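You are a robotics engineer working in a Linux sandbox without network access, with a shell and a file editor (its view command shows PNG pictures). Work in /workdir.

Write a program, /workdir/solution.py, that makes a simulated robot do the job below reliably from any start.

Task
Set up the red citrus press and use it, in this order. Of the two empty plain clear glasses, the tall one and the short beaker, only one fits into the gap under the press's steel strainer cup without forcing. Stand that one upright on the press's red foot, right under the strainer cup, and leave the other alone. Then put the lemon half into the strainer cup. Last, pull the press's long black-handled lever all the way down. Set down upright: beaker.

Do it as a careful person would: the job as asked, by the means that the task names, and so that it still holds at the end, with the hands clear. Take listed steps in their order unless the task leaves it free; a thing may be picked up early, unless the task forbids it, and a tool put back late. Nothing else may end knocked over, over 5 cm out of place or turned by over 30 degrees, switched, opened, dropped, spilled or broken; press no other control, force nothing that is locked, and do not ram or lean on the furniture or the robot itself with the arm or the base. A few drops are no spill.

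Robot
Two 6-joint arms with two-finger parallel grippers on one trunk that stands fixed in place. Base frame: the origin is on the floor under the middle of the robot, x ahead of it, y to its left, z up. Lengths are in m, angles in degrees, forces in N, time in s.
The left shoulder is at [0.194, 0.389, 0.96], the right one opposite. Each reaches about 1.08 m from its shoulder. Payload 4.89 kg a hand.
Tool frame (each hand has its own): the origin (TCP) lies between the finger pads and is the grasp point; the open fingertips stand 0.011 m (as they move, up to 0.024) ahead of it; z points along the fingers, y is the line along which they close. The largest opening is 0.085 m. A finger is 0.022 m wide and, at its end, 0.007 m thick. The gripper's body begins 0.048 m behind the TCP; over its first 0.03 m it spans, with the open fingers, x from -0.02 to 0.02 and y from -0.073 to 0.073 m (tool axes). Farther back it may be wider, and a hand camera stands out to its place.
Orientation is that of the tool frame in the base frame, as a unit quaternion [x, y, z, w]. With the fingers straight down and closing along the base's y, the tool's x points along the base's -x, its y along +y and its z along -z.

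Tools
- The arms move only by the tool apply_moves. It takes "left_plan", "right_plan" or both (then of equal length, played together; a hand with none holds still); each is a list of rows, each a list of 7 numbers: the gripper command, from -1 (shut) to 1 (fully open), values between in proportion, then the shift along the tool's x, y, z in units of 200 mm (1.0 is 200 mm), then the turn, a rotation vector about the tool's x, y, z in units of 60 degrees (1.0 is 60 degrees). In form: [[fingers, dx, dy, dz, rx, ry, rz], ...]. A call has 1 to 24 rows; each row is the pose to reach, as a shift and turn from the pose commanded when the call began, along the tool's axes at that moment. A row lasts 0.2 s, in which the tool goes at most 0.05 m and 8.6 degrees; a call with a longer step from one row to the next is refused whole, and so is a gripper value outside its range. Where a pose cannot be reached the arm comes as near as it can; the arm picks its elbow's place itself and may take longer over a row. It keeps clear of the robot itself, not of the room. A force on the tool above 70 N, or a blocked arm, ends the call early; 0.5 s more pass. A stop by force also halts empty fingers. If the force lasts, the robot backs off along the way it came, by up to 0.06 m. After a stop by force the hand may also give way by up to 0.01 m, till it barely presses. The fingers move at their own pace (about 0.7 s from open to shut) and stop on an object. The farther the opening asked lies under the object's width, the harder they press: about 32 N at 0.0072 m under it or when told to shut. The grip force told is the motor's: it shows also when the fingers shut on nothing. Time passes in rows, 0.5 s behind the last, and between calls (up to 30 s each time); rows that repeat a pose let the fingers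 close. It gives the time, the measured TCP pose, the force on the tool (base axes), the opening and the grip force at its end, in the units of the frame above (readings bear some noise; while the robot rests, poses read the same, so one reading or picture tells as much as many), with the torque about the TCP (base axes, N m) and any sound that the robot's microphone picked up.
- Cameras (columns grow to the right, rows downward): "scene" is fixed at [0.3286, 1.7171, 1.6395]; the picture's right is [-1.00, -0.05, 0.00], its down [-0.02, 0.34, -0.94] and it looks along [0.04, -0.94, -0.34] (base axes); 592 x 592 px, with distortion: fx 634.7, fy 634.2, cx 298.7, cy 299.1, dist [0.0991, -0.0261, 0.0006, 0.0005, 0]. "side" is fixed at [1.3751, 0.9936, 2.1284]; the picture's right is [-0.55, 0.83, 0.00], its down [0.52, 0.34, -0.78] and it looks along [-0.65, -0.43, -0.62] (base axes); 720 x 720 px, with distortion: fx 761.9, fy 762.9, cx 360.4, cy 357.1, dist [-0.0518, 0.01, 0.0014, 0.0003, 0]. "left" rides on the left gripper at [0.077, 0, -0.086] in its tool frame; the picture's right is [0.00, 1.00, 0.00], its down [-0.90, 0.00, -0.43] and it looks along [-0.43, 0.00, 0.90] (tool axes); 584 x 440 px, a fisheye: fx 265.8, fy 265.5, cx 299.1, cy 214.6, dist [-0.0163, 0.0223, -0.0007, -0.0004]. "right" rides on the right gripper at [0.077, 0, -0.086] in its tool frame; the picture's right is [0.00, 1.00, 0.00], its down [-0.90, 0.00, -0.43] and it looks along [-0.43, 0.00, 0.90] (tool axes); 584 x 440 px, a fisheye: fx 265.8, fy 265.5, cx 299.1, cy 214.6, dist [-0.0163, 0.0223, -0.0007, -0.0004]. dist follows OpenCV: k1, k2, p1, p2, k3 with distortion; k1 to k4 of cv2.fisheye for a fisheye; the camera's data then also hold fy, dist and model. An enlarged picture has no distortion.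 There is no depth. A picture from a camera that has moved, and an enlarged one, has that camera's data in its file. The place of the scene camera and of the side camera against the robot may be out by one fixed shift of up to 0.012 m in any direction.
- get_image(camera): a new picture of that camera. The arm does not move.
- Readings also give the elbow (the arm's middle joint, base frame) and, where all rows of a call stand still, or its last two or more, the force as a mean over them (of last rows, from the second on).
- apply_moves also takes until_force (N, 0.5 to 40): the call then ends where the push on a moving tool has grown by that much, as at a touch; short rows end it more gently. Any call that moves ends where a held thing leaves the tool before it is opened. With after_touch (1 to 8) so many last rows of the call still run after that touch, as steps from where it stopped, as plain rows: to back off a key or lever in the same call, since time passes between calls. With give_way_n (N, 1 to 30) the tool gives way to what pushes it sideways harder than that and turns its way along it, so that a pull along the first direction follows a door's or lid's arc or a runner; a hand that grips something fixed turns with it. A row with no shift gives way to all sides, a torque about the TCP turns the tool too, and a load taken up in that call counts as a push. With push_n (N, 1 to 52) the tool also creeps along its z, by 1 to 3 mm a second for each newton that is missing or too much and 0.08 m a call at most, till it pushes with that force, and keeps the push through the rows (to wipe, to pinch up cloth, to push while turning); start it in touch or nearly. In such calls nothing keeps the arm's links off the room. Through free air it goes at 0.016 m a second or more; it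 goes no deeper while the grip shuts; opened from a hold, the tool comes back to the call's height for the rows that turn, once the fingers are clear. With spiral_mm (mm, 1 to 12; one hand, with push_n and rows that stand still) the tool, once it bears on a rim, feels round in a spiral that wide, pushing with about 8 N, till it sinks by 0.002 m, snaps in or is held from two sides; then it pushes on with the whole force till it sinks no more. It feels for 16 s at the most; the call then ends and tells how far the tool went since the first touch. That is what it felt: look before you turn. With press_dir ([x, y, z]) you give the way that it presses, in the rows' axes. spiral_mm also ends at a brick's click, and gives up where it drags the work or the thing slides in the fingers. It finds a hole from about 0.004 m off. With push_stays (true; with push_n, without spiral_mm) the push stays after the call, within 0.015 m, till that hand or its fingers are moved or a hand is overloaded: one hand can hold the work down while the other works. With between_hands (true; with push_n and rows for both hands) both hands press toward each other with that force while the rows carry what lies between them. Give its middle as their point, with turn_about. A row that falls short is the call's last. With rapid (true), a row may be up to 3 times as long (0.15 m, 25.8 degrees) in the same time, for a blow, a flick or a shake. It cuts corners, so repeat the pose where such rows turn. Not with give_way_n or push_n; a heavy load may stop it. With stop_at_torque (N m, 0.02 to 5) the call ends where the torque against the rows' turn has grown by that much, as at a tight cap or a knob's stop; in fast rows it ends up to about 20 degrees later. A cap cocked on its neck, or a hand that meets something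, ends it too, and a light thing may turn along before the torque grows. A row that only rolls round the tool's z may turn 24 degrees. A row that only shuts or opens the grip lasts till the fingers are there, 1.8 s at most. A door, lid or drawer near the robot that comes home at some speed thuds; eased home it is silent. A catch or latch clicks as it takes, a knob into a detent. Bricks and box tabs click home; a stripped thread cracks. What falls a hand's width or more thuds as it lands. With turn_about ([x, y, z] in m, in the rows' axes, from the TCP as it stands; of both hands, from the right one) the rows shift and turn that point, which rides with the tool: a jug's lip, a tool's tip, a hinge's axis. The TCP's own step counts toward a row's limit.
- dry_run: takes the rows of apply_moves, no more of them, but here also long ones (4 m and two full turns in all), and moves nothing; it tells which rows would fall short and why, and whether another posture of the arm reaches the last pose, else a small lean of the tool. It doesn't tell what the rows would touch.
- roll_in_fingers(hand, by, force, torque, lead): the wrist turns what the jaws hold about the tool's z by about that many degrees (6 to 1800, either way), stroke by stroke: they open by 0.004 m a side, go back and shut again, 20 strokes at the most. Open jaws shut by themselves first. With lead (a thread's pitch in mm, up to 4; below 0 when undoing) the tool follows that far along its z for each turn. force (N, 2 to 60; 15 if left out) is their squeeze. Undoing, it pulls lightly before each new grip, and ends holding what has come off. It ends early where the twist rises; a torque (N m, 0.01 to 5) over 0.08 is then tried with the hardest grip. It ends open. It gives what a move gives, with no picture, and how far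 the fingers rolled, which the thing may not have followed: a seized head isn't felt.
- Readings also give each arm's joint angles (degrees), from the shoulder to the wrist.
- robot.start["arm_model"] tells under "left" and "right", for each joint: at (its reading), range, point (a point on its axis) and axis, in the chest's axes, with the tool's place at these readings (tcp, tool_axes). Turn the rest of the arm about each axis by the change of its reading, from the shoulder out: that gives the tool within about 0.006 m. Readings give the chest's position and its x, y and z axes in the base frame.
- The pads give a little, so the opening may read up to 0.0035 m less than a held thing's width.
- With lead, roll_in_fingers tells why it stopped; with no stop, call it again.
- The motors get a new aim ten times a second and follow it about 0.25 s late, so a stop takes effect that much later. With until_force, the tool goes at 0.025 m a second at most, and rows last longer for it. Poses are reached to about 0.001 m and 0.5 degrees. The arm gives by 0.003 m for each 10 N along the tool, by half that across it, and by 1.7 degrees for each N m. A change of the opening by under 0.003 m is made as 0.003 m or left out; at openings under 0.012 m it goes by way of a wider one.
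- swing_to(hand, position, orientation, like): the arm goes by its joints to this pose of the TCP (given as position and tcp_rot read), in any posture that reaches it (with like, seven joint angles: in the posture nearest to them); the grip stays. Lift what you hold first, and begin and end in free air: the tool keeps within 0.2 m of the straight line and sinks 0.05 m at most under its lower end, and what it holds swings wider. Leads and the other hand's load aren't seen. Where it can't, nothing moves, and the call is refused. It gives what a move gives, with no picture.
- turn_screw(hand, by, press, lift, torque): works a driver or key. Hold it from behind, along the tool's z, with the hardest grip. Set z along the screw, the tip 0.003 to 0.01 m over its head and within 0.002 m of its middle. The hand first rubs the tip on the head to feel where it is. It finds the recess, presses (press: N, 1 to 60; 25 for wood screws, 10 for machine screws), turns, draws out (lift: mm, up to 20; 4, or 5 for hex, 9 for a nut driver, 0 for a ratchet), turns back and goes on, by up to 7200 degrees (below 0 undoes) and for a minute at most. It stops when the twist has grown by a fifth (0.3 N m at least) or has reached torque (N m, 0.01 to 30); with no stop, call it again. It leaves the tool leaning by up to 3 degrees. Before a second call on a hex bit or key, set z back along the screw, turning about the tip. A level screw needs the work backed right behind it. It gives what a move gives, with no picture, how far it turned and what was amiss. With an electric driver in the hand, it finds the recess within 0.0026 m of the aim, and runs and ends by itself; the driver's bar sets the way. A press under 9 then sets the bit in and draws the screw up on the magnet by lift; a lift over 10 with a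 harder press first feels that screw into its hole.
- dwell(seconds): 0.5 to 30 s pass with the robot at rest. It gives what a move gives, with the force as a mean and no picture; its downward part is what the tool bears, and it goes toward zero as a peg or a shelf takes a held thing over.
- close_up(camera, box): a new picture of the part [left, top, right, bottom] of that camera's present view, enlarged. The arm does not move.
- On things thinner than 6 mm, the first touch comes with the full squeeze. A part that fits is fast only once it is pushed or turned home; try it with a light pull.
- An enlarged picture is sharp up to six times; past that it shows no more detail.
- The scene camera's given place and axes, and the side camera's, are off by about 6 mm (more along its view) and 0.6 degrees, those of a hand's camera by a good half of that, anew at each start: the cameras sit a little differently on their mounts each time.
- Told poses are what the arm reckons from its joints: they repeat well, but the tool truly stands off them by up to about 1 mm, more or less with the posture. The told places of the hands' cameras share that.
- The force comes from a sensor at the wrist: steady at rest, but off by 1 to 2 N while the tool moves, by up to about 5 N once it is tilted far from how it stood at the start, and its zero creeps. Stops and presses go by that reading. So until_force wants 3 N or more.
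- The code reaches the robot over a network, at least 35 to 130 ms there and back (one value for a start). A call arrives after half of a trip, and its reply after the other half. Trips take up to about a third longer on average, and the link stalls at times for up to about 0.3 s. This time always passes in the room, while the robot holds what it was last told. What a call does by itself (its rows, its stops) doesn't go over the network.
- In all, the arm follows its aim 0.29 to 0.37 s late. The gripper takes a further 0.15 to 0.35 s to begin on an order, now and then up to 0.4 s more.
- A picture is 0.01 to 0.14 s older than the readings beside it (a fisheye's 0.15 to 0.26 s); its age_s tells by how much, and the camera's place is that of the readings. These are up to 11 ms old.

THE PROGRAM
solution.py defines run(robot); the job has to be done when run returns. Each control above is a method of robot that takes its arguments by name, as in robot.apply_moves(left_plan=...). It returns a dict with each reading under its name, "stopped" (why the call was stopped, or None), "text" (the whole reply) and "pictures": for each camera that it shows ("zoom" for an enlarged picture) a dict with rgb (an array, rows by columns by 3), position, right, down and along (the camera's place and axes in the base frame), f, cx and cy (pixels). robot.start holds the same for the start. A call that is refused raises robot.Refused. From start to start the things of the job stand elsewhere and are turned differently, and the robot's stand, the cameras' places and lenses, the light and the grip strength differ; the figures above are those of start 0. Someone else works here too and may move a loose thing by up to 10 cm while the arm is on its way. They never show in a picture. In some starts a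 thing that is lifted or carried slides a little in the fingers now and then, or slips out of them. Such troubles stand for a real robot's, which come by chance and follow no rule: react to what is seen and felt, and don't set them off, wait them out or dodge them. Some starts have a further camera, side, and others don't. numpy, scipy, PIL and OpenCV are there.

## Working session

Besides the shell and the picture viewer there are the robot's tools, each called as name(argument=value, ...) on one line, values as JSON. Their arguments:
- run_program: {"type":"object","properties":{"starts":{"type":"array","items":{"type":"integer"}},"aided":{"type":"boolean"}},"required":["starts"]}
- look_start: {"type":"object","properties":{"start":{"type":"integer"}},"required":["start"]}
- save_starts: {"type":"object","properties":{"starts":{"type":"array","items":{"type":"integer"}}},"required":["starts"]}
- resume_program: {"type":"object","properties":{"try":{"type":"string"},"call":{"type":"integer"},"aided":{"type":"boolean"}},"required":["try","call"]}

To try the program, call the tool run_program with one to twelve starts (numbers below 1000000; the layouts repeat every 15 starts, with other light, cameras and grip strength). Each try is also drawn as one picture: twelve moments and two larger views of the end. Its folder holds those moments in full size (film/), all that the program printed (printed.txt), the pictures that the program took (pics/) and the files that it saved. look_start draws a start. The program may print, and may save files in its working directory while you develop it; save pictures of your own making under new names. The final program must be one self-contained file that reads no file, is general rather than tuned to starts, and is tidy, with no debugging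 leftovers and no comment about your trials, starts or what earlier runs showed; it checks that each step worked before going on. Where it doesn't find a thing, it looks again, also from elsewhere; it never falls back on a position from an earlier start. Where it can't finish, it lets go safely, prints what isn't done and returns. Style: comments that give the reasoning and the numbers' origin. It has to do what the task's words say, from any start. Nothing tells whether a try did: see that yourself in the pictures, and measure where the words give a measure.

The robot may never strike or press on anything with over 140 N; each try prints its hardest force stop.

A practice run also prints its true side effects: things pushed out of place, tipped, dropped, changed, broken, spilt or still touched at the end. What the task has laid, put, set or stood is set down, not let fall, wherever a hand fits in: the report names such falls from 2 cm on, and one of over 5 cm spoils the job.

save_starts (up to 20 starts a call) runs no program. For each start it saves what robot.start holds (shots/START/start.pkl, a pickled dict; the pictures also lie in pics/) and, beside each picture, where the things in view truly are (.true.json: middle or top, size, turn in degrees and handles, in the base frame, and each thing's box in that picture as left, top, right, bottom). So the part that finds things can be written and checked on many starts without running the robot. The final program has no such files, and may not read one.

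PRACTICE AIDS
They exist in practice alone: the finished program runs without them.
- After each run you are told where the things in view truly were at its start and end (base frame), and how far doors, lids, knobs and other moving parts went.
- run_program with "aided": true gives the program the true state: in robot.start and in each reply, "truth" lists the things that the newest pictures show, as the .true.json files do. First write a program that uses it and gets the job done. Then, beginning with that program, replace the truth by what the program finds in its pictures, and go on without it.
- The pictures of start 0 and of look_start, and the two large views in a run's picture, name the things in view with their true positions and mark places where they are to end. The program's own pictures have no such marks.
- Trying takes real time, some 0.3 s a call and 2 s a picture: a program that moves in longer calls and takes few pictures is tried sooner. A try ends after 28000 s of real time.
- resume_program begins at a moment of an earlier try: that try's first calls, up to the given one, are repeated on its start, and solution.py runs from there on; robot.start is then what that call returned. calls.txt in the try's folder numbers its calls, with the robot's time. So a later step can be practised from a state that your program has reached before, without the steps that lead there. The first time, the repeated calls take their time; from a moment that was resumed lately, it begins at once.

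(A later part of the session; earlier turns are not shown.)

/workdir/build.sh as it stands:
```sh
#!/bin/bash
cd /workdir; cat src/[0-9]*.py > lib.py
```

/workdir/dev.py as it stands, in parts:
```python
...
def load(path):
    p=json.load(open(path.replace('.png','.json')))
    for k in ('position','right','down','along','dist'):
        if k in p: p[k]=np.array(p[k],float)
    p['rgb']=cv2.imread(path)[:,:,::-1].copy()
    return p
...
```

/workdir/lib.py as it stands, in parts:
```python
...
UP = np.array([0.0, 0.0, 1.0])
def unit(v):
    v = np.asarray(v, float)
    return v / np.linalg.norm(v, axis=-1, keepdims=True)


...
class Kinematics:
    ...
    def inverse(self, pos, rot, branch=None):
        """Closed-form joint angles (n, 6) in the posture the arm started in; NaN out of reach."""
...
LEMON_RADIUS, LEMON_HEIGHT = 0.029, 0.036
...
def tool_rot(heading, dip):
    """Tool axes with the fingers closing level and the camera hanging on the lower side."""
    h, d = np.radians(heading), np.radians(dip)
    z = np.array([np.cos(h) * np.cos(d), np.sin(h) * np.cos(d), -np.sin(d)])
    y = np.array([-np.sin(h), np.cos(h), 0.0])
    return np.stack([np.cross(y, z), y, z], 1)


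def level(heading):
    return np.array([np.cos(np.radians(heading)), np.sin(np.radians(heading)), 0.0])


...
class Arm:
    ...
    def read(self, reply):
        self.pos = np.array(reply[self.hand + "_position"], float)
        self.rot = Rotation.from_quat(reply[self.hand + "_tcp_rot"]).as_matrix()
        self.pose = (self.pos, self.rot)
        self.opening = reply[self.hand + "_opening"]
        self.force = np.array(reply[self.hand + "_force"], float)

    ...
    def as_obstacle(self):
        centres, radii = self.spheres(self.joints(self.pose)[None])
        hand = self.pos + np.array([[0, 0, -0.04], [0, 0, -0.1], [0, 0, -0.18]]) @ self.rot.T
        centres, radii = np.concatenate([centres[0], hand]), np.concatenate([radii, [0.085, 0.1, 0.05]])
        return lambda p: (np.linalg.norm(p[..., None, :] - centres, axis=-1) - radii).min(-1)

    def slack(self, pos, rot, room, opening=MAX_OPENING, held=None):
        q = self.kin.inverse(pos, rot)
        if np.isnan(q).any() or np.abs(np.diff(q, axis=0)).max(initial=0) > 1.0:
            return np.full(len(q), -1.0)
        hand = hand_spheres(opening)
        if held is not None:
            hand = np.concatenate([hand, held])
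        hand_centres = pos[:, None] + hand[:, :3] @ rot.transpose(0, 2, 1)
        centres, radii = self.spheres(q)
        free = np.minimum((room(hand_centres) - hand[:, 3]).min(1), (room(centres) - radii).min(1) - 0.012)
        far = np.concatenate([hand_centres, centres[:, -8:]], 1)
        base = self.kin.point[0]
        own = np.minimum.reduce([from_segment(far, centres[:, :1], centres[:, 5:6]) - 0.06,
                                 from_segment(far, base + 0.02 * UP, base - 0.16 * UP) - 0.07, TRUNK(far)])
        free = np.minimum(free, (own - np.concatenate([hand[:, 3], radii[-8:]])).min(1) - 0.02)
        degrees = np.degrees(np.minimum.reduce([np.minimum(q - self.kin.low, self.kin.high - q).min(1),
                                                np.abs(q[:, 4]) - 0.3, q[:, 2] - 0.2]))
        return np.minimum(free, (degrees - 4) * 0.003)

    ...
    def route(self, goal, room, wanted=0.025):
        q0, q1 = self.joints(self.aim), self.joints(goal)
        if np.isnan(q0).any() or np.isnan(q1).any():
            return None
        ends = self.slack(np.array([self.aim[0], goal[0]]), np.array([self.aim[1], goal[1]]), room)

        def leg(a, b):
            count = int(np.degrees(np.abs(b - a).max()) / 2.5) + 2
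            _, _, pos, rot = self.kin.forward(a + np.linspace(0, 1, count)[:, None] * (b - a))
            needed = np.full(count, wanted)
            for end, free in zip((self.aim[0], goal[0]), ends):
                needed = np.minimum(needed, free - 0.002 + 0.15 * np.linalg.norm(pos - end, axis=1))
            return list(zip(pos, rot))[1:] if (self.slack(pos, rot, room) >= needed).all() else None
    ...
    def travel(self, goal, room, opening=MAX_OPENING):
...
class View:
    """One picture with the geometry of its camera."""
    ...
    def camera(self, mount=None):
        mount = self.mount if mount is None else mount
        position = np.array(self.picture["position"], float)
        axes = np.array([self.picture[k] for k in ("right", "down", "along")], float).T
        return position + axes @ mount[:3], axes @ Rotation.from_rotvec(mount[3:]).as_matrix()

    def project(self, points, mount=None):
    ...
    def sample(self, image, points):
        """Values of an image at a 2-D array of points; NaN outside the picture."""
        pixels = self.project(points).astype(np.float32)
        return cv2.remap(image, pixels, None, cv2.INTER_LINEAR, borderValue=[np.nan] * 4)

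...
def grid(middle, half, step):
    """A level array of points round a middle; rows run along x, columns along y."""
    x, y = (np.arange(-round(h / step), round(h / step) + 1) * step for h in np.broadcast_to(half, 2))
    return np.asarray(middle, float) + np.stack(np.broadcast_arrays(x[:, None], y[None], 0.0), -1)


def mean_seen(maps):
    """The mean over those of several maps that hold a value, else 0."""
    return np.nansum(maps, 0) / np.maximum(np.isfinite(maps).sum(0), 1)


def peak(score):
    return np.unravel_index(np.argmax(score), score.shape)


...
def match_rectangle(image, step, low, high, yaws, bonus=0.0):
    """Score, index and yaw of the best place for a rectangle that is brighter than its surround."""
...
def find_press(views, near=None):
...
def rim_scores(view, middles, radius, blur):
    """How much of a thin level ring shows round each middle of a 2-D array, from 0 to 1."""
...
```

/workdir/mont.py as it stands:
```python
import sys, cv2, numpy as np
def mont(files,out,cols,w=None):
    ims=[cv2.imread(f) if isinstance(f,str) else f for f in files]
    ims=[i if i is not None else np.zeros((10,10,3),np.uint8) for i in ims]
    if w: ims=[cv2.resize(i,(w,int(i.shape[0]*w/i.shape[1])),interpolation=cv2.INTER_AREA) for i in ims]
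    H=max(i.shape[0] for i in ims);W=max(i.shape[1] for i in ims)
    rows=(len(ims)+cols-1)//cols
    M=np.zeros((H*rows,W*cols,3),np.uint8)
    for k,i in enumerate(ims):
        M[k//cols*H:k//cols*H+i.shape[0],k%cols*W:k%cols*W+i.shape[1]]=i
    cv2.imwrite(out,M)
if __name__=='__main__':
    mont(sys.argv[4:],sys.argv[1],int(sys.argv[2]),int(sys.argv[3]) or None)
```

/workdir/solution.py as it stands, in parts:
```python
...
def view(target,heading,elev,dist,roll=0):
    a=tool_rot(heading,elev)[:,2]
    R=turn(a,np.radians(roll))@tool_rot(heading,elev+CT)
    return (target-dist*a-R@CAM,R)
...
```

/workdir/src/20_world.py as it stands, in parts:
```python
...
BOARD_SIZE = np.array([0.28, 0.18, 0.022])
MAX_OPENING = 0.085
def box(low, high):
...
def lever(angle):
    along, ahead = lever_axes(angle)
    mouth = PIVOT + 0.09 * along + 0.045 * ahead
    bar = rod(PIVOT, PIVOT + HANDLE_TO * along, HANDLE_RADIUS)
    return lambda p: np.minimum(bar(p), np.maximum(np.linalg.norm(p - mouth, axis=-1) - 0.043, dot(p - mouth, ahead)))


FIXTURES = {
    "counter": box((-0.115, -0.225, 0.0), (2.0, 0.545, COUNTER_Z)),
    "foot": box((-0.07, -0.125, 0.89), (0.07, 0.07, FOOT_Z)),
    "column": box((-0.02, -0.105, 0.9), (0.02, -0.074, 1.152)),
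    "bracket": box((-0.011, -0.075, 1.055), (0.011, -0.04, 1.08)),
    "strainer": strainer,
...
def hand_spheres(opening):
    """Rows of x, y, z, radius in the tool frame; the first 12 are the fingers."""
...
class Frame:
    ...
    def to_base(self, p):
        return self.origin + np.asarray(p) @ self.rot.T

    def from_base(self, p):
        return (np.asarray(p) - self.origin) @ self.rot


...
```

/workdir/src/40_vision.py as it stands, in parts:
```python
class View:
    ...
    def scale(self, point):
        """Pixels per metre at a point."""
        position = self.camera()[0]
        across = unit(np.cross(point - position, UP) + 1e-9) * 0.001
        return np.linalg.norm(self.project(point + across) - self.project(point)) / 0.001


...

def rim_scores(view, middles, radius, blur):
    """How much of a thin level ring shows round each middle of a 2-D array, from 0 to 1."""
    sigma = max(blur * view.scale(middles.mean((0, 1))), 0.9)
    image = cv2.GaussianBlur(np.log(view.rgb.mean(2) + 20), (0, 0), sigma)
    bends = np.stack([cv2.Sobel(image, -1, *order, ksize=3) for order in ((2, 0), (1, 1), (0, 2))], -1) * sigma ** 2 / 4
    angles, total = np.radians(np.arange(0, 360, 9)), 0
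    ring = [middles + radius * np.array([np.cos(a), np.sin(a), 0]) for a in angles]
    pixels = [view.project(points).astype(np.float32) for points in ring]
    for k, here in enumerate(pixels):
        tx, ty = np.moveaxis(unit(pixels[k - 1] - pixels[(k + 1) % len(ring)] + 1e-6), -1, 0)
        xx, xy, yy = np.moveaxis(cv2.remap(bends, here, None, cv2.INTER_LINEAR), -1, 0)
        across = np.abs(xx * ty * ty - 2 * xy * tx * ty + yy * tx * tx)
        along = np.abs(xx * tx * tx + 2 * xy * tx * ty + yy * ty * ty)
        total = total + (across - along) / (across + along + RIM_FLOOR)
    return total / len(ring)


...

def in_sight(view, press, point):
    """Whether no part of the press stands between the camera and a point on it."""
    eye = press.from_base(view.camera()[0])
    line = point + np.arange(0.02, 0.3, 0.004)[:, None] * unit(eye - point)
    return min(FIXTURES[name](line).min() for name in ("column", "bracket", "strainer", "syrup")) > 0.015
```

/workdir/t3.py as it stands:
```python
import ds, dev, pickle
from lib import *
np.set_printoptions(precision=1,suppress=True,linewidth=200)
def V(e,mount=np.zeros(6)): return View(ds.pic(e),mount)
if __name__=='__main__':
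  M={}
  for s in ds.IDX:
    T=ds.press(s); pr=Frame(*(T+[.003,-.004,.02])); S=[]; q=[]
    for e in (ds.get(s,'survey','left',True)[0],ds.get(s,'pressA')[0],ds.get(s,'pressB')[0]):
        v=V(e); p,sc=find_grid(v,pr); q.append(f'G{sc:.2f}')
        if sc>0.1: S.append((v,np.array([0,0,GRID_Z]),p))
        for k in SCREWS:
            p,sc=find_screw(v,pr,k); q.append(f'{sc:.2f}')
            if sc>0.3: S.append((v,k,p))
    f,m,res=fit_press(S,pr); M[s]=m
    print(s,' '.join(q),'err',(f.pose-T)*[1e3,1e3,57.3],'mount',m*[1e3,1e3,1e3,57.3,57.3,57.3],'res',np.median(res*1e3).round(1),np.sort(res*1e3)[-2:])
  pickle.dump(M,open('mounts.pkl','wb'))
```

```bash
cd /workdir && cat >> src/40_vision.py <<'EOF'


def find_board(views, places, step):
    """The pale cutting board as a frame at its middle, and a score from 0 to 1."""
    bright = mean_seen([view.sample(view.rgb[..., :2].mean(2), places + BOARD_Z * UP) for view in views])
    counter, top = np.percentile(bright[bright > 0], [50, 97])
    score, index, yaw = match_rectangle(np.clip((bright - counter) / (top - counter + 1), 0, 1), step,
                                        -BOARD_SIZE / 2, BOARD_SIZE / 2, np.radians(np.arange(0, 180, 3)))
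    return Frame(*places[index][:2], yaw), score
EOF
sed -i 's|^BOARD_SIZE = .*|BOARD_SIZE, BOARD_Z = np.array([0.28, 0.18]), 0.922|' src/20_world.py
python3 - <<'EOF'
s=open('/workdir/src/30_arm.py').read()
s=s.replace("""        q = self.kin.inverse(pos, rot)
        if np.isnan(q).any() or np.abs(np.diff(q, axis=0)).max(initial=0) > 1.0:
            return np.full(len(q), -1.0)
        hand = hand_spheres(opening)""","""        q = self.kin.inverse(pos, rot)
        bad = np.isnan(q).any(1)
        if joined:
            bad[1:] |= np.abs(np.diff(q, axis=0)).max(1) > 0.5
        q[bad] = self.kin.q0
        hand = hand_spheres(opening)""")
s=s.replace("def slack(self, pos, rot, room, opening=MAX_OPENING, held=None):","def slack(self, pos, rot, room, opening=MAX_OPENING, held=None, joined=True):")
s=s.replace("        return np.minimum(free, (degrees - 4) * 0.003)","        return np.where(bad, -1.0, np.minimum(free, (degrees - 4) * 0.003))")
s=s.replace("np.array([self.aim[1], goal[1]]), room)","np.array([self.aim[1], goal[1]]), room, joined=False)")
open('/workdir/src/30_arm.py','w').write(s)
EOF
cat > spy.py <<'EOF'
import json, sys, numpy as np
class Spy:
    """Development wrapper: logs every call with the truth to log.json / log.txt."""
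    def __init__(s,robot):
        s.r=robot; s.start=robot.start; s.Refused=robot.Refused; s.n=0; s.log=[]; s.th={t['name']:t for t in robot.start.get('truth',[])}; s.tag=''
        s.out=open('log.txt','w',buffering=1); s.read={}
    def say(s,*a): print(*a,file=s.out)
    def __getattr__(s,name):
        def f(**kw):
            try: r=getattr(s.r,name)(**kw)
            except s.Refused as e: s.say('REFUSED',name,e); raise
            s.n+=1
            for t in r.get('truth',[]): s.th[t['name']]=t
            s.read={**s.read,**{k:v for k,v in r.items() if k.startswith(('left_','right_','clock'))}}
            fr=sys._getframe(1); names=[]
            while fr and fr.f_code.co_name!='run': names.append(fr.f_code.co_name); fr=fr.f_back
            tag='/'.join(n for n in names[::-1] if not n.startswith('<'))
            s.log.append(dict(n=s.n,call=name,tag=s.tag or tag,cam=kw.get('camera'),truth={k:dict(v) for k,v in s.th.items()},read=s.read,stopped=r['stopped']))
            json.dump(s.log,open('log.json','w'))
            if name=='apply_moves':
                h='left' if 'left_plan' in kw else 'right'
                heard=[l for l in r['text'].split('\n') if 'heard' in l]
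                s.say(s.n,r['clock'],tag,h[0],r[h+'_position'],'F',r[h+'_force'],'o',r[h+'_opening'],r[h+'_grip_force'],(r['stopped'] or '')[:130],heard or '',
                      *[(n[:5],*s.th[n]['centre'],s.th[n].get('tilt')) for n in('juice beaker','lemon half') if n in s.th],s.th.get('press lever',{}).get('now',''))
            return r
        return f
EOF
cat > exp3.py <<'EOF'
import sys; sys.path.insert(0,'/workdir')
from lib import *
from spy import Spy
import itertools
CAMERA, CAMERA_TILT = np.array([0.077,0,-0.086]), 25.5
def viewpoint(target, heading, elevation, distance, high=14):
    rot = tool_rot(heading, elevation + CAMERA_TILT - high)
    return target - distance * tool_rot(heading, elevation)[:, 2] - rot @ CAMERA, rot
def run(robot0):
    robot=Spy(robot0); say=robot.say
    L,Rt=Arm(robot,'left'),Arm(robot,'right')
    def zoom(cam,view,points):
        px=view.project(points).reshape(-1,2); px=px[px[:,0]>-1e3]; H,W=view.rgb.shape[:2]
        if not len(px): return None
        lo,hi=np.clip(px.min(0),0,[W-1,H-1]),np.clip(px.max(0),0,[W-1,H-1])
        if (hi-lo).min()<12: return None
        return View(robot.close_up(camera=cam,box=[int(v) for v in(*lo,*hi)])['pictures']['zoom'])
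    def cube(lo,hi): return np.array(list(itertools.product(*zip(lo,hi))))
    views={c:View(p) for c,p in robot.start['pictures'].items()}
    pr,sc=find_press(list(views.values())); say(pr.pose,sc)
    robot.tag='coarse'
    z=[zoom(c,v,cube(pr.origin+[-.17,-.17,.9],pr.origin+[.17,.17,1.15])) for c,v in views.items()]
    pr,sc=find_press([v for v in z if v]); say(pr.pose,sc); yaw=np.degrees(pr.yaw)
    def room(*extra):
        fs=list(FIXTURES.values())+[lever(100)]+list(extra); o=Rt.as_obstacle()
        return lambda p: np.minimum(np.minimum.reduce([f(pr.from_base(p)) for f in fs]),o(p))
    high=box((-0.115,-0.225,0.9),(0.6,0.6,1.06))
    def look(tag,target,heading,elev,dist,margin=0.02,hi=14):
        rm=room(high); robot.tag=tag
        c=sorted(itertools.product((0,15,-15,30,-30,50,-50,75,-75),(0,10,-10,20,-20),(1,1.2,.85,1.45)),key=lambda c:abs(c[0])/20+abs(c[1])/10+abs(c[2]-1)*6)
        P=[viewpoint(pr.to_base(target),yaw+heading+a,elev+b,dist*d,hi) for a,b,d in c]
        s=L.slack(np.array([p for p,_ in P]),np.array([r for _,r in P]),rm,joined=False)
        for k in np.flatnonzero(s>margin)[:6]:
            if L.travel(P[k],rm):
                say('look',tag,c[k]); robot.dwell(seconds=.5); return View(robot.get_image(camera='left')['pictures']['left'])
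        say('NO LOOK',tag)
    def zpress(v,tag):
        robot.tag=tag+'press'; return zoom('left',v,pr.to_base(np.r_[cube((-.09,-.14,.912),(.09,.09,.912)),cube((-.06,-.06,1.075),(.06,.06,1.075))]))
    v=look('s1',[0.16,0.21,0.95],0,65,0.58,0.05,18)
    pr,sc=find_press([v],pr); say(pr.pose,sc); yaw=np.degrees(pr.yaw)
    def survey(v,tag):
        zpress(v,tag)
        robot.tag=tag+'all'; a=zoom('left',v,pr.to_base(cube((-.115,0.0,.9),(.45,.545,1.05))))
        b,sc=find_board([a],grid(pr.to_base([.15,.25,0]),.45,.004),.004); say('board',pr.from_base(b.origin),np.degrees(b.yaw)-yaw,sc)
        robot.tag=tag+'board'; zoom('left',v,b.to_base(cube((-.14,-.09,.922),(.14,.09,.958))))
    survey(v,'s1')
    v=look('s2',[0.14,0.25,0.95],-50,70,0.5,0.03,18); survey(v,'s2')
    v=look('A',[0,0,0.99],-90,50,0.3); zpress(v,'A')
    v=look('B',[0,0,0.99],0,50,0.28); zpress(v,'B')
EOF
./build.sh; cp exp3.py solution.py
```

```text
(no output)
```

run_program(starts=[15,22,16], aided=true)

```text
start 15: the program ran to its end; ended at 20 s after 23 calls; force stops 0; side effects: none; picture: runs/009_start15/film.png
truly, at the start (base frame, m): juice beaker middle [0.513, 0.641, 0.943], turned 67.0 degrees; foot of the press top [0.488, 0.502, 0.912], turned 45.0 degrees; lemon half middle [0.305, 0.84, 0.94], turned 22.0 degrees; press's strainer top [0.488, 0.502, 1.075], turned 45.0 degrees; press lever middle [0.566, 0.424, 1.298], turned to 100.0 degrees (shut 100.0, open 0.0)
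truly, at the end (base frame, m): juice beaker middle [0.513, 0.641, 0.943], turned 67.0 degrees; foot of the press top [0.488, 0.502, 0.912], turned 45.0 degrees; lemon half middle [0.305, 0.84, 0.94], turned 22.0 degrees; press's strainer top [0.488, 0.502, 1.075], turned 45.0 degrees; press lever middle [0.566, 0.424, 1.298], turned to 100.0 degrees (shut 100.0, open 0.0); syrup pump middle [0.612, 0.611, 1.094], slid to -0.0 (shut 0.0, open 0.013); sugar syrup bottle middle [0.626, 0.598, 0.981], turned -135.0 degrees; lid middle [0.693, 0.707, 1.066], turned -145.0 degrees; lemon juice bottle middle [0.693, 0.707, 0.986], turned -145.0 degrees; lid middle [0.813, 0.622, 1.136], turned -140.0 degrees
truly, parts that move: press lever turns from 100 (shut) to 0 (open) degrees: 100 at the start, 100 to 100 on the way, 100 at the end; syrup pump slides from 0 (shut) to 13 (open) mm: -0 at the start, -0 to -0 on the way, -0 at the end

start 22: the program ran to its end; ended at 18 s after 24 calls; force stops 0; side effects: none; picture: runs/009_start22/film.png
truly, at the start (base frame, m): juice beaker middle [0.363, 0.561, 0.943], turned 179.0 degrees; foot of the press top [0.523, 0.396, 0.912], turned 45.0 degrees; lemon half middle [0.286, 0.803, 0.94], turned 57.0 degrees; press's strainer top [0.523, 0.396, 1.075], turned 45.0 degrees; press lever middle [0.601, 0.318, 1.298], turned to 100.0 degrees (shut 100.0, open 0.0)
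truly, at the end (base frame, m): juice beaker middle [0.363, 0.561, 0.943], turned 179.0 degrees; foot of the press top [0.523, 0.396, 0.912], turned 45.0 degrees; lemon half middle [0.286, 0.803, 0.94], turned 57.0 degrees; press's strainer top [0.523, 0.396, 1.075], turned 45.0 degrees; press lever middle [0.601, 0.318, 1.298], turned to 100.0 degrees (shut 100.0, open 0.0); syrup pump middle [0.648, 0.505, 1.094], slid to -0.0 (shut 0.0, open 0.013); sugar syrup bottle middle [0.661, 0.491, 0.981], turned -135.0 degrees; lid middle [0.728, 0.601, 1.066], turned -145.0 degrees; lemon juice bottle middle [0.728, 0.601, 0.986], turned -145.0 degrees; lid middle [0.849, 0.516, 1.136], turned -140.0 degrees
truly, parts that move: press lever turns from 100 (shut) to 0 (open) degrees: 100 at the start, 100 to 100 on the way, 100 at the end; syrup pump slides from 0 (shut) to 13 (open) mm: -0 at the start, -0 to -0 on the way, -0 at the end

start 16: the program ran to its end; ended at 19 s after 24 calls; force stops 0; side effects: none; picture: runs/009_start16/film.png
truly, at the start (base frame, m): juice beaker middle [0.662, 0.078, 0.943], turned 159.0 degrees; foot of the press top [0.7, -0.09, 0.912], turned 0.0 degrees; lemon half middle [0.893, 0.403, 0.94], turned 91.0 degrees; press's strainer top [0.7, -0.09, 1.075], turned 0.0 degrees; press lever middle [0.7, -0.201, 1.298], turned to 100.0 degrees (shut 100.0, open 0.0); syrup pump middle [0.865, -0.101, 1.094], slid to -0.0 (shut 0.0, open 0.013)
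truly, at the end (base frame, m): juice beaker middle [0.662, 0.078, 0.943], turned 159.0 degrees; foot of the press top [0.7, -0.09, 0.912], turned 0.0 degrees; lemon half middle [0.893, 0.403, 0.94], turned 91.0 degrees; press's strainer top [0.7, -0.09, 1.075], turned 0.0 degrees; press lever middle [0.7, -0.201, 1.298], turned to 100.0 degrees (shut 100.0, open 0.0); syrup pump middle [0.865, -0.101, 1.094], slid to -0.0 (shut 0.0, open 0.013); sugar syrup bottle middle [0.865, -0.12, 0.981], turned 180.0 degrees; lid middle [0.99, -0.09, 1.066], turned 170.0 degrees; lemon juice bottle middle [0.99, -0.09, 0.986], turned 170.0 degrees; lid middle [1.015, -0.235, 1.136], turned 175.0 degrees
truly, parts that move: press lever turns from 100 (shut) to 0 (open) degrees: 100 at the start, 100 to 100 on the way, 100 at the end; syrup pump slides from 0 (shut) to 13 (open) mm: -0 at the start, -0 to -0 on the way, -0 at the end
```

```bash
cd /workdir && cat > ds.py <<'EOF'
import json, glob, os, numpy as np, dev
def index(d):
    log=json.load(open(d+'/log.json'))
    recs=[r for r in log if r['call'] in('get_image','close_up')]
    fs=[f for f in sorted(glob.glob(d+'/pics/*.png')) if not os.path.basename(f).startswith('000')]
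    out=[dict(file=f'{d}/pics/000_{c}.png',tag='start',cam=c,zoom=False,truth=log[0]['truth'],read=log[0]['read'],n=0) for c in('scene','side','left','right') if os.path.exists(f'{d}/pics/000_{c}.png')]
    assert len(fs)==len(recs),(d,len(fs),len(recs))
    for f,r in zip(fs,recs): out.append(dict(file=f,tag=r['tag'],cam=r['cam'],zoom=r['call']=='close_up',truth=r['truth'],read=r['read'],n=r['n']))
    return out
class Lazy(dict):
    def __missing__(s,k): s[k]=index(dirs(k)[-1]); return s[k]
def dirs(s): return sorted(d for d in glob.glob(f'/workdir/runs/*_start{s}') if os.path.exists(d+'/log.json'))
IDX=Lazy(); OLD=[0,1,2,4,5,6,7,8,9,10,11,12,13,14]
def get(s,tag,cam='left',zoom=None):
    return [e for e in IDX[s] if e['tag']==tag and e['cam']==cam and (zoom is None or e['zoom']==zoom)]
def pic(e): return dev.load(e['file'])
def press(s):
    t=IDX[s][0]['truth']["press's strainer"]; return np.array([t['top'][0],t['top'][1],np.radians(t['yaw'])])
EOF
grep -hv ' l \[' runs/009_start*/log.txt; python3 -c "
import ds
from mont import mont
mont([ds.get(s,t)[0]['file'] for s in (15,16) for t in ('s1','s1all','s1board','s1press','s2all','s2board','Apress','Bpress')],'v/c.jpg',4,360)"
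```

```text
[0.48436039 0.49563961 0.78539816] 1.098555868580228
[0.47414912 0.500944   0.6981317 ] 1.0788865316481817
look s1 (0, 0, 1)
[0.48148075 0.49374058 0.76794487] 0.8795334781919206
board [0.02250766 0.42316381 0.        ] 4.000000000000007 0.87500834
look s2 (0, 0, 1)
board [0.03084356 0.43179588 0.        ] 4.000000000000007 0.8427489
look A (0, 0, 1)
look B (0, 0, 1)
[ 0.692 -0.094  0.   ] 1.1598718081201826
[ 0.7   -0.094  0.   ] 1.1651757614953178
look s1 (0, -10, 1)
[ 0.68814095 -0.08805483 -0.03490659] 1.2726602298872811
board [0.14399729 0.42189522 0.        ] 5.0 0.88580686
look s2 (0, -10, 1)
board [0.14371809 0.42989035 0.        ] 5.0 0.87206954
look A (0, 0, 1)
look B (0, 0, 1)
[0.52837812 0.39372368 0.61086524] 0.7444055364245461
[0.52837812 0.39372368 0.61086524] 0.7972601595379057
look s1 (0, 0, 1)
[0.51862015 0.39182183 0.75049158] 0.8194082932812827
board [0.01657954 0.42364038 0.        ] 5.000000000000007 0.8877659
look s2 (0, 0, 1)
board [0.01365413 0.42636837 0.        ] 5.000000000000007 0.8573977
look A (0, 0, 1)
look B (0, 0, 1)
```

View /workdir/v/c.jpg

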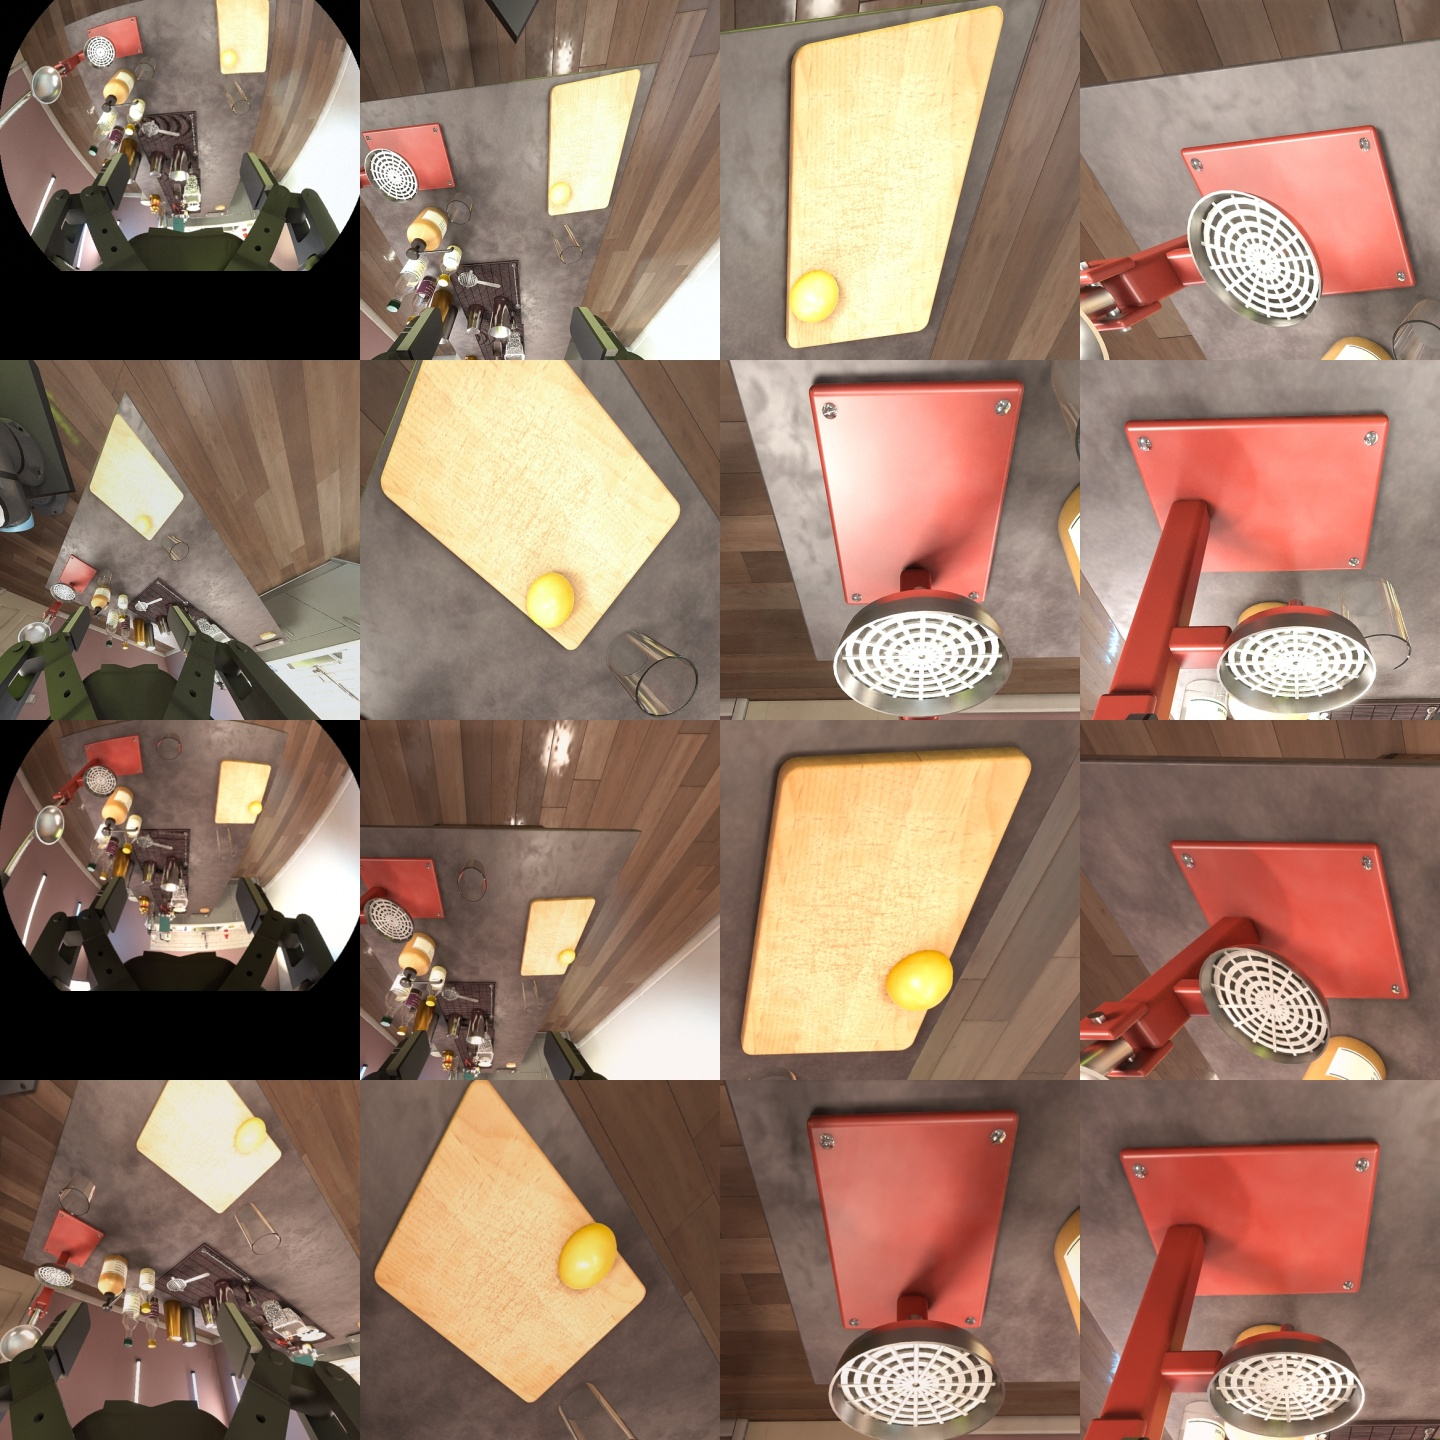

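```bash
cd /workdir && cat > t5.py <<'EOF'
import ds, dev, pickle, time
from lib import *
import lib
from t3 import V
np.set_printoptions(precision=1,suppress=True,linewidth=200)
M=pickle.load(open('mounts.pkl','rb'))
def tops(score,places,n=3,d=0.02):
    out=[]; score=score.copy()
    for _ in range(n):
        i=peak(score); out.append((score[i],places[i])); score[np.linalg.norm(places-places[i],axis=-1)<d]=-1
    return out
if __name__=='__main__':
  for s in ds.OLD:
    pr=Frame(*ds.press(s)); row=[]
    for tag,z,half,step,blur in (('survey',False,.33,.002,.0012),('survey',True,.33,.002,.0012),('beakerlook',True,.1,.001,.0007),('beakerpre',False,.1,.001,.0007),('beakercheck',True,.05,.001,.0007)):
        es=ds.get(s,tag,'left',z)
        if not es: row.append('-'); continue
        e=es[-1]; v=V(e,M[s]); b=np.array(e['truth']['juice beaker']['centre']); b[2]=e['truth']['juice beaker']['foot_top_z'][1]
        mid=pr.to_base([.17,.22,b[2]]) if half>.2 else b
        g=grid(mid,half,step); sc=rim_scores(v,g,0.032,blur); t=tops(sc,g)
        row.append(f"{t[0][0]:.2f}/{t[1][0]:.2f} {(t[0][1]-b)[0]*1e3:4.0f}{(t[0][1]-b)[1]*1e3:4.0f}")
    print(s,' | '.join(row))
EOF
time python3 t5.py
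```

```text
0 0.39/0.39  166 459 | 0.60/0.57   48-151 | 0.69/0.44    1   0 | 0.53/0.42   -2   1 | 0.59/0.24    0  -1
1 0.51/0.44   -4   0 | 0.65/0.58   -2   0 | 0.68/0.20   -1   1 | 0.49/0.45   -2   2 | 0.62/0.23    0  -1
2 0.37/0.36  217 247 | 0.53/0.45 -137-191 | - | - | -
4 0.49/0.48 -113-265 | 0.63/0.56 -113-263 | 0.72/0.30    2   1 | 0.45/0.41    2  -2 | 0.57/0.26    3  -1
5 0.41/0.40  240 -34 | 0.59/0.45 -110-172 | 0.66/0.34    0   0 | 0.43/0.33   -2   1 | 0.55/0.26   -3  -2
6 0.48/0.46   -3   0 | 0.53/0.47   -1   0 | 0.68/0.29    1   1 | 0.53/0.44    3   1 | 0.60/0.26    2   0
7 0.52/0.44   -1  -1 | 0.59/0.57    1   1 | 0.70/0.28    0   1 | 0.55/0.30   -1   2 | -
8 0.39/0.38  315-112 | 0.54/0.44  -85-190 | 0.70/0.28    0   2 | 0.39/0.35   -3  -3 | 0.55/0.23    0  -1
9 0.43/0.41  345-177 | 0.59/0.55  -67-255 | 0.73/0.29   -1   1 | 0.48/0.41    3   2 | 0.58/0.23    0  -1
10 0.42/0.40  272-291 | 0.50/0.48 -100-285 | 0.65/0.28    1   1 | 0.39/0.37    1   1 | 0.58/0.25    2  -4
11 0.41/0.36  118-154 | 0.58/0.57 -174-260 | 0.80/0.40   -1   0 | 0.38/0.28   -2   0 | 0.59/0.25   -3   2
12 0.55/0.42   -1  -1 | 0.63/0.61   -1   3 | 0.73/0.24    1   0 | 0.60/0.42   -2   3 | 0.56/0.28   -1  -1
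13 0.49/0.46   -4  -1 | 0.66/0.56   58-243 | 0.83/0.18   -2   1 | 0.52/0.46   -1  -1 | 0.59/0.26    0   2
14 0.46/0.39  188-229 | 0.52/0.43 -186-227 | - | - | -
real	0m14.935s
user	0m13.966s
sys	0m1.900s
```

```bash
cd /workdir && python3 - <<'EOF'
s=open('/workdir/src/40_vision.py').read()
a=s.index('def rim_scores'); b=s.index('def in_sight')
s=s[:a]+'''def thin_lines(view, sigma):
    """For each of 12 directions, how clearly a thin line (not a mere edge) runs through each pixel."""
    image = cv2.GaussianBlur(np.log(view.rgb.mean(2) + 20), (0, 0), sigma)
    x, y = (cv2.Sobel(image, -1, *order) * sigma / 8 for order in ((1, 0), (0, 1)))
    xx, xy, yy = (cv2.Sobel(image, -1, *order) * sigma ** 2 / 4 for order in ((2, 0), (1, 1), (0, 2)))
    maps = []
    for angle in np.arange(12) * np.pi / 12:
        c, s = float(np.cos(angle)), float(np.sin(angle))
        across, along = xx * s * s - 2 * xy * c * s + yy * c * c, xx * c * c + 2 * xy * c * s + yy * s * s
        line = np.maximum(np.abs(across) - np.abs(along) - EDGE * np.abs(y * c - x * s), 0)
        maps.append(cv2.GaussianBlur(cv2.dilate(line / (line + RIM_FLOOR), np.ones((DIL, DIL))), (0, 0), SM * sigma))
    return np.array(maps)


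def rim_scores(view, middles, radius, blur):
    """How much of a thin level ring shows round each middle of a 2-D array, from 0 to 1."""
    lines = np.pad(thin_lines(view, max(blur * view.scale(middles.mean((0, 1))), MINS)), ((0, 0), (1, 1), (1, 1)))
    ring = [view.project(middles + radius * level(angle)) for angle in range(0, 360, 9)]
    total = 0
    for k, here in enumerate(ring):
        tangent = ring[k - 1] - ring[(k + 1) % len(ring)]
        direction = np.round(np.arctan2(tangent[..., 1], tangent[..., 0]) * 12 / np.pi).astype(int) % 12
        column, row = np.moveaxis(np.clip(np.round(here + 1), 0, np.array(lines.shape[:0:-1]) - 1).astype(int), -1, 0)
        total = total + lines[direction, row, column]
    return total / len(ring)


RIM_FLOOR, EDGE, DIL, SM, MINS = 0.01, 1.0, 3, 0.5, 0.8


'''+s[b:]
open('/workdir/src/40_vision.py','w').write(s)
EOF
./build.sh; time python3 t5.py
```

```text
0 0.89/0.81   50-151 | 0.90/0.87   -0  -1 | 0.87/0.58    0   1 | 0.84/0.65   -2   1 | 0.76/0.33    0   1
1 0.90/0.83   80-232 | 0.89/0.84   -2   0 | 0.88/0.32   -1   1 | 0.78/0.68   -2   2 | 0.73/0.33    1   2
2 0.89/0.80 -137-195 | 0.86/0.84   -1   1 | - | - | -
4 0.90/0.79 -111-265 | 0.90/0.86   -1  -1 | 0.86/0.42    1   1 | 0.75/0.57    2  -2 | 0.77/0.34    3  -2
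5 0.89/0.76 -112-172 | 0.85/0.82 -110-172 | 0.86/0.47   -1   0 | 0.75/0.56   -3   1 | 0.71/0.29   -1   1
6 0.91/0.80  -63-190 | 0.89/0.83   -1   0 | 0.83/0.39   -1   0 | 0.68/0.58    2   2 | 0.77/0.32    2   0
7 0.85/0.80  229-177 | 0.88/0.85   -1  -1 | 0.84/0.36   -1  -1 | 0.77/0.43   -1  -1 | -
8 0.88/0.83  -91-186 | 0.85/0.81   -1   0 | 0.88/0.42   -1   1 | 0.69/0.60   -1  -1 | 0.71/0.33    3   0
9 0.92/0.80  -67-255 | 0.90/0.86   -3   1 | 0.88/0.40   -1   1 | 0.74/0.61   -1   1 | 0.75/0.31    1   2
10 0.79/0.73  -98-283 | 0.83/0.81   -2   1 | 0.79/0.34    0   1 | 0.64/0.52    1   1 | 0.70/0.30    1  -2
11 0.89/0.76 -176-260 | 0.87/0.82   -4   0 | 0.91/0.62   -1   0 | 0.65/0.51   -1   0 | 0.75/0.31   -1   3
12 0.93/0.85   41-313 | 0.91/0.86   -1  -1 | 0.90/0.31   -1   1 | 0.83/0.72   -1   1 | 0.75/0.31    1   0
13 0.90/0.78   58-245 | 0.86/0.84   56-243 | 0.93/0.28   -2   1 | 0.79/0.68   -1  -1 | 0.74/0.35    0   2
14 0.79/0.77 -196-227 | 0.79/0.76 -186-227 | - | - | -
real	0m15.433s
user	0m14.649s
sys	0m0.968s
```

```bash
cd /workdir && sed -i 's/total = total + lines\[direction, row, column\]/total = total + lines[direction, row, column] - PERP * lines[direction - 6, row, column]/; s/^RIM_FLOOR, EDGE, DIL, SM, MINS = .*/RIM_FLOOR, EDGE, DIL, SM, MINS, PERP = 0.01, 1.0, 3, 0.5, 0.8, 1.0/' src/40_vision.py && ./build.sh && cat > t6.py <<'EOF'
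import ds, dev, pickle, time, itertools
from lib import *
import lib
from t3 import V
np.set_printoptions(precision=2,suppress=True,linewidth=200)
M=pickle.load(open('mounts.pkl','rb'))
C=[]
for s in ds.OLD:
    pr=Frame(*ds.press(s))
    for k,(tag,z,half,step,blur) in enumerate((('survey',False,.3,.003,.0012),('survey',True,.3,.003,.0012),('beakerlook',True,.1,.002,.0007),('beakerpre',False,.1,.002,.0007),('beakercheck',True,.05,.002,.0007))):
        es=ds.get(s,tag,'left',z)
        if not es: continue
        e=es[-1]; v=V(e,M[s]); b=np.array(e['truth']['juice beaker']['centre']); b[2]=e['truth']['juice beaker']['foot_top_z'][1]
        g=grid(pr.to_base([.17,.25,b[2]]) if half>.2 else b,half,step); u=pr.from_base(g)
        ok=np.minimum.reduce([f(u-[0,0,.03]) for n,f in FIXTURES.items() if n not in('counter','foot','strainer')])>.02
        ok&=(FIXTURES['counter'](u*[1,1,0]+[0,0,.8])<0)
        C.append((k,v,g,np.linalg.norm(g-b,axis=-1),ok,blur))
def ev(rad=.032):
    R=[[] for _ in range(5)]
    for k,v,g,d,ok,blur in C:
        sc=rim_scores(v,g,rad,blur); R[k].append((sc[d<.006].max(),sc[(d>.015)&ok].max()))
    return ' | '.join(f"{np.min(r,0)[0]:.2f} {np.max(r,0)[1]:.2f} m{np.min(np.array(r)@[1,-1]):.2f}/{np.mean(np.array(r)@[1,-1]):.2f}" for r in R)
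if __name__=='__main__':
  for p in [(0.01,1,3,.5,.8,1),(0.005,1,3,.5,.8,1),(0.02,1,3,.5,.8,1),(0.01,1,1,.5,.8,1),(0.01,1,1,1,.8,1),(0.01,.5,1,.5,.8,1),(0.01,2,3,.5,.8,1),(0.01,1,3,.5,.8,1.5),(0.01,1,3,.5,1.1,1)]:
    lib.RIM_FLOOR, lib.EDGE, lib.DIL, lib.SM, lib.MINS, lib.PERP=p; print(p,ev(),flush=True)
  lib.RIM_FLOOR, lib.EDGE, lib.DIL, lib.SM, lib.MINS, lib.PERP=(0.01,1,1,.5,.8,1)
  for r in (.031,.0315,.0325,.033): print(r,ev(r))
EOF
time python3 t6.py
```

```text
(0.01, 1, 3, 0.5, 0.8, 1) 0.39 0.56 m-0.11/0.07 | 0.51 0.65 m-0.01/0.15 | 0.69 0.47 m0.30/0.48 | 0.43 0.58 m0.09/0.16 | 0.56 0.34 m0.29/0.36
(0.005, 1, 3, 0.5, 0.8, 1) 0.44 0.64 m-0.17/0.04 | 0.57 0.74 m-0.04/0.12 | 0.75 0.53 m0.29/0.47 | 0.51 0.62 m0.09/0.15 | 0.60 0.41 m0.24/0.34
(0.02, 1, 3, 0.5, 0.8, 1) 0.31 0.48 m-0.08/0.06 | 0.44 0.57 m0.00/0.17 | 0.63 0.40 m0.30/0.47 | 0.38 0.52 m0.09/0.16 | 0.52 0.26 m0.33/0.37
(0.01, 1, 1, 0.5, 0.8, 1) 0.20 0.37 m-0.08/-0.03 | 0.29 0.37 m-0.01/0.07 | 0.32 0.26 m0.10/0.23 | 0.22 0.31 m0.04/0.11 | 0.32 0.16 m0.18/0.23
(0.01, 1, 1, 1, 0.8, 1) 0.14 0.23 m-0.05/0.00 | 0.21 0.30 m-0.01/0.06 | 0.31 0.23 m0.12/0.22 | 0.18 0.24 m0.04/0.07 | 0.27 0.15 m0.14/0.17
(0.01, 0.5, 1, 0.5, 0.8, 1) 0.28 0.44 m-0.10/-0.02 | 0.42 0.47 m-0.01/0.09 | 0.52 0.37 m0.19/0.32 | 0.33 0.42 m0.02/0.10 | 0.45 0.24 m0.22/0.28
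(0.01, 2, 3, 0.5, 0.8, 1) 0.37 0.54 m-0.06/0.07 | 0.48 0.60 m0.01/0.20 | 0.56 0.43 m0.27/0.39 | 0.38 0.51 m0.06/0.17 | 0.46 0.18 m0.31/0.37
(0.01, 1, 3, 0.5, 0.8, 1.5) 0.27 0.53 m-0.21/0.04 | 0.47 0.64 m-0.04/0.14 | 0.66 0.42 m0.30/0.49 | 0.37 0.53 m0.08/0.16 | 0.51 0.32 m0.25/0.34
(0.01, 1, 3, 0.5, 1.1, 1) 0.37 0.62 m-0.14/0.04 | 0.50 0.67 m-0.01/0.14 | 0.69 0.47 m0.30/0.48 | 0.43 0.58 m0.09/0.16 | 0.56 0.34 m0.29/0.36
0.031 0.14 0.34 m-0.16/-0.06 | 0.25 0.38 m-0.06/0.01 | 0.32 0.27 m0.06/0.22 | 0.22 0.30 m-0.04/0.07 | 0.31 0.18 m0.17/0.20
0.0315 0.17 0.36 m-0.11/-0.03 | 0.25 0.41 m-0.16/0.02 | 0.34 0.24 m0.14/0.25 | 0.22 0.33 m0.04/0.08 | 0.31 0.19 m0.17/0.21
0.0325 0.19 0.38 m-0.14/-0.06 | 0.29 0.36 m-0.01/0.11 | 0.35 0.30 m0.04/0.24 | 0.22 0.30 m0.00/0.09 | 0.30 0.16 m0.17/0.23
0.033 0.21 0.35 m-0.11/-0.04 | 0.25 0.35 m-0.05/0.09 | 0.34 0.25 m0.16/0.25 | 0.19 0.30 m-0.04/0.08 | 0.29 0.16 m0.16/0.22
real	1m42.087s
user	1m33.386s
sys	0m8.792s
```

```bash
cd /workdir && cat >> src/40_vision.py <<'EOF'


def lemon_scores(view, places):
    """How much yellower the lemon's outline is inside than outside, for each place of its cut face."""
    r, g, b = np.moveaxis(cv2.GaussianBlur(view.rgb, (0, 0), 1.0), -1, 0)
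    yellow = (np.minimum(r, g) - b) / (r + 15)
    skin = np.array([LEMON_RADIUS * np.cos(rise) * level(heading) + DOME * np.sin(rise) * UP
                     for rise in np.radians(range(0, 90, 10)) for heading in range(0, 360, 10)])
    outline = skin[cv2.convexHull(view.project(places.mean((0, 1)) + skin).astype(np.float32), returnPoints=False)[:, 0]]
    middle, total = outline.mean(0), 0
    for point in outline:
        deep, inside, outside = (view.sample(yellow, places + middle + k * (point - middle)) for k in (0.7, 0.93, 1.08))
        total = total + np.nan_to_num(np.tanh((np.minimum(deep, inside) - outside) / 0.25))
    return total / len(outline)
DOME=0.033
EOF
./build.sh; cat > t7.py <<'EOF'
import ds, dev, pickle, time
from lib import *
import lib
from t3 import V
from t5 import tops
M=pickle.load(open('mounts.pkl','rb'))
for s in ds.OLD+[15,16,22]:
    pr=Frame(*ds.press(s)); row=[]
    for tag,z,half,step in (('survey',True,.2,.002),('lemonlook',False,.1,.001),('lemonpre',False,.05,.001),('s1board',True,.15,.002),('s2board',True,.15,.002),('s1all',True,.25,.002)):
        es=ds.get(s,tag,'left',z)
        if not es: continue
        e=es[-1]; v=V(e,M.get(s,np.zeros(6))); b=np.array(e['truth']['lemon half']['centre']); b[2]=.922
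        g=grid(b,half,step); sc=lemon_scores(v,g); t=tops(sc,g,2,.04)
        d=(t[0][1]-b)*1e3; a=unit((b-v.camera()[0])*[1,1,0])
        row.append(f"{tag} {t[0][0]:.2f}/{t[1][0]:.2f} {d@a:4.0f}{d@np.cross(UP,a):4.0f}")
        if tag=='lemonpre':
            c=v.camera()[0]; b2=c+(b+.012*UP-c)*(c[2]-.912)/(c[2]-.934)-.012*UP; row[-1]+=f" counter {lemon_scores(v,grid(b2,.02,.001)).max():.2f}"
    print(s,' | '.join(row))
EOF
python3 t7.py
```

```text
0 survey 0.11/0.11 -169  87 | lemonlook 0.16/0.12   -1  -0 | lemonpre 0.71/0.16    1  -0 counter 0.13
1 survey 0.41/0.17   -2   1 | lemonpre 0.84/0.18   -1   2 counter 0.27
2 survey 0.27/0.16    1   2
4 survey 0.15/0.14   80   4 | lemonlook 0.21/0.07   -4  16 | lemonpre 0.65/0.14    3  -1 counter 0.21
5 survey 0.11/0.10  128 -24 | lemonlook 0.19/0.13   -3   0 | lemonpre 0.63/0.14    0  -1 counter 0.11
6 survey 0.15/0.13   -2   1 | lemonlook 0.27/0.15   -2   3 | lemonpre 0.75/0.17    1   0 counter 0.19
7 survey 0.15/0.10  155 -80
8 survey 0.44/0.21    1   2 | lemonlook 0.63/0.16   -1   2 | lemonpre 0.82/0.17    1   0 counter 0.20
9 survey 0.12/0.11 -110  73 | lemonpre 0.67/0.24   -0   1 counter 0.22
10 survey 0.33/0.16   -0   3 | lemonlook 0.27/0.16   -2   0 | lemonpre 0.75/0.14    1   0 counter 0.19
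11 survey 0.24/0.13   -3  -1 | lemonlook 0.50/0.16   -2  -0 | lemonpre 0.78/0.17   -2   1 counter 0.24
12 survey 0.13/0.11   -1  -1 | lemonlook 0.26/0.14   -1  -0 | lemonpre 0.78/0.15    1  -1 counter 0.19
13 survey 0.57/0.19   -3  -0 | lemonlook 0.46/0.18   -2  -1 | lemonpre 0.78/0.10    1  -1 counter 0.30
14 survey 0.14/0.11  142  44
15 s1board 0.47/0.19   -8   3 | s2board 0.57/0.19   -6   2 | s1all 0.15/0.13  -96 209
16 s1board 0.83/0.17   -3  -0 | s2board 0.76/0.19   -3   3 | s1all 0.37/0.16   -3  -0
22 s1board 0.55/0.18   -1   4 | s2board 0.48/0.19   -0   4 | s1all 0.15/0.14 -204 108
```

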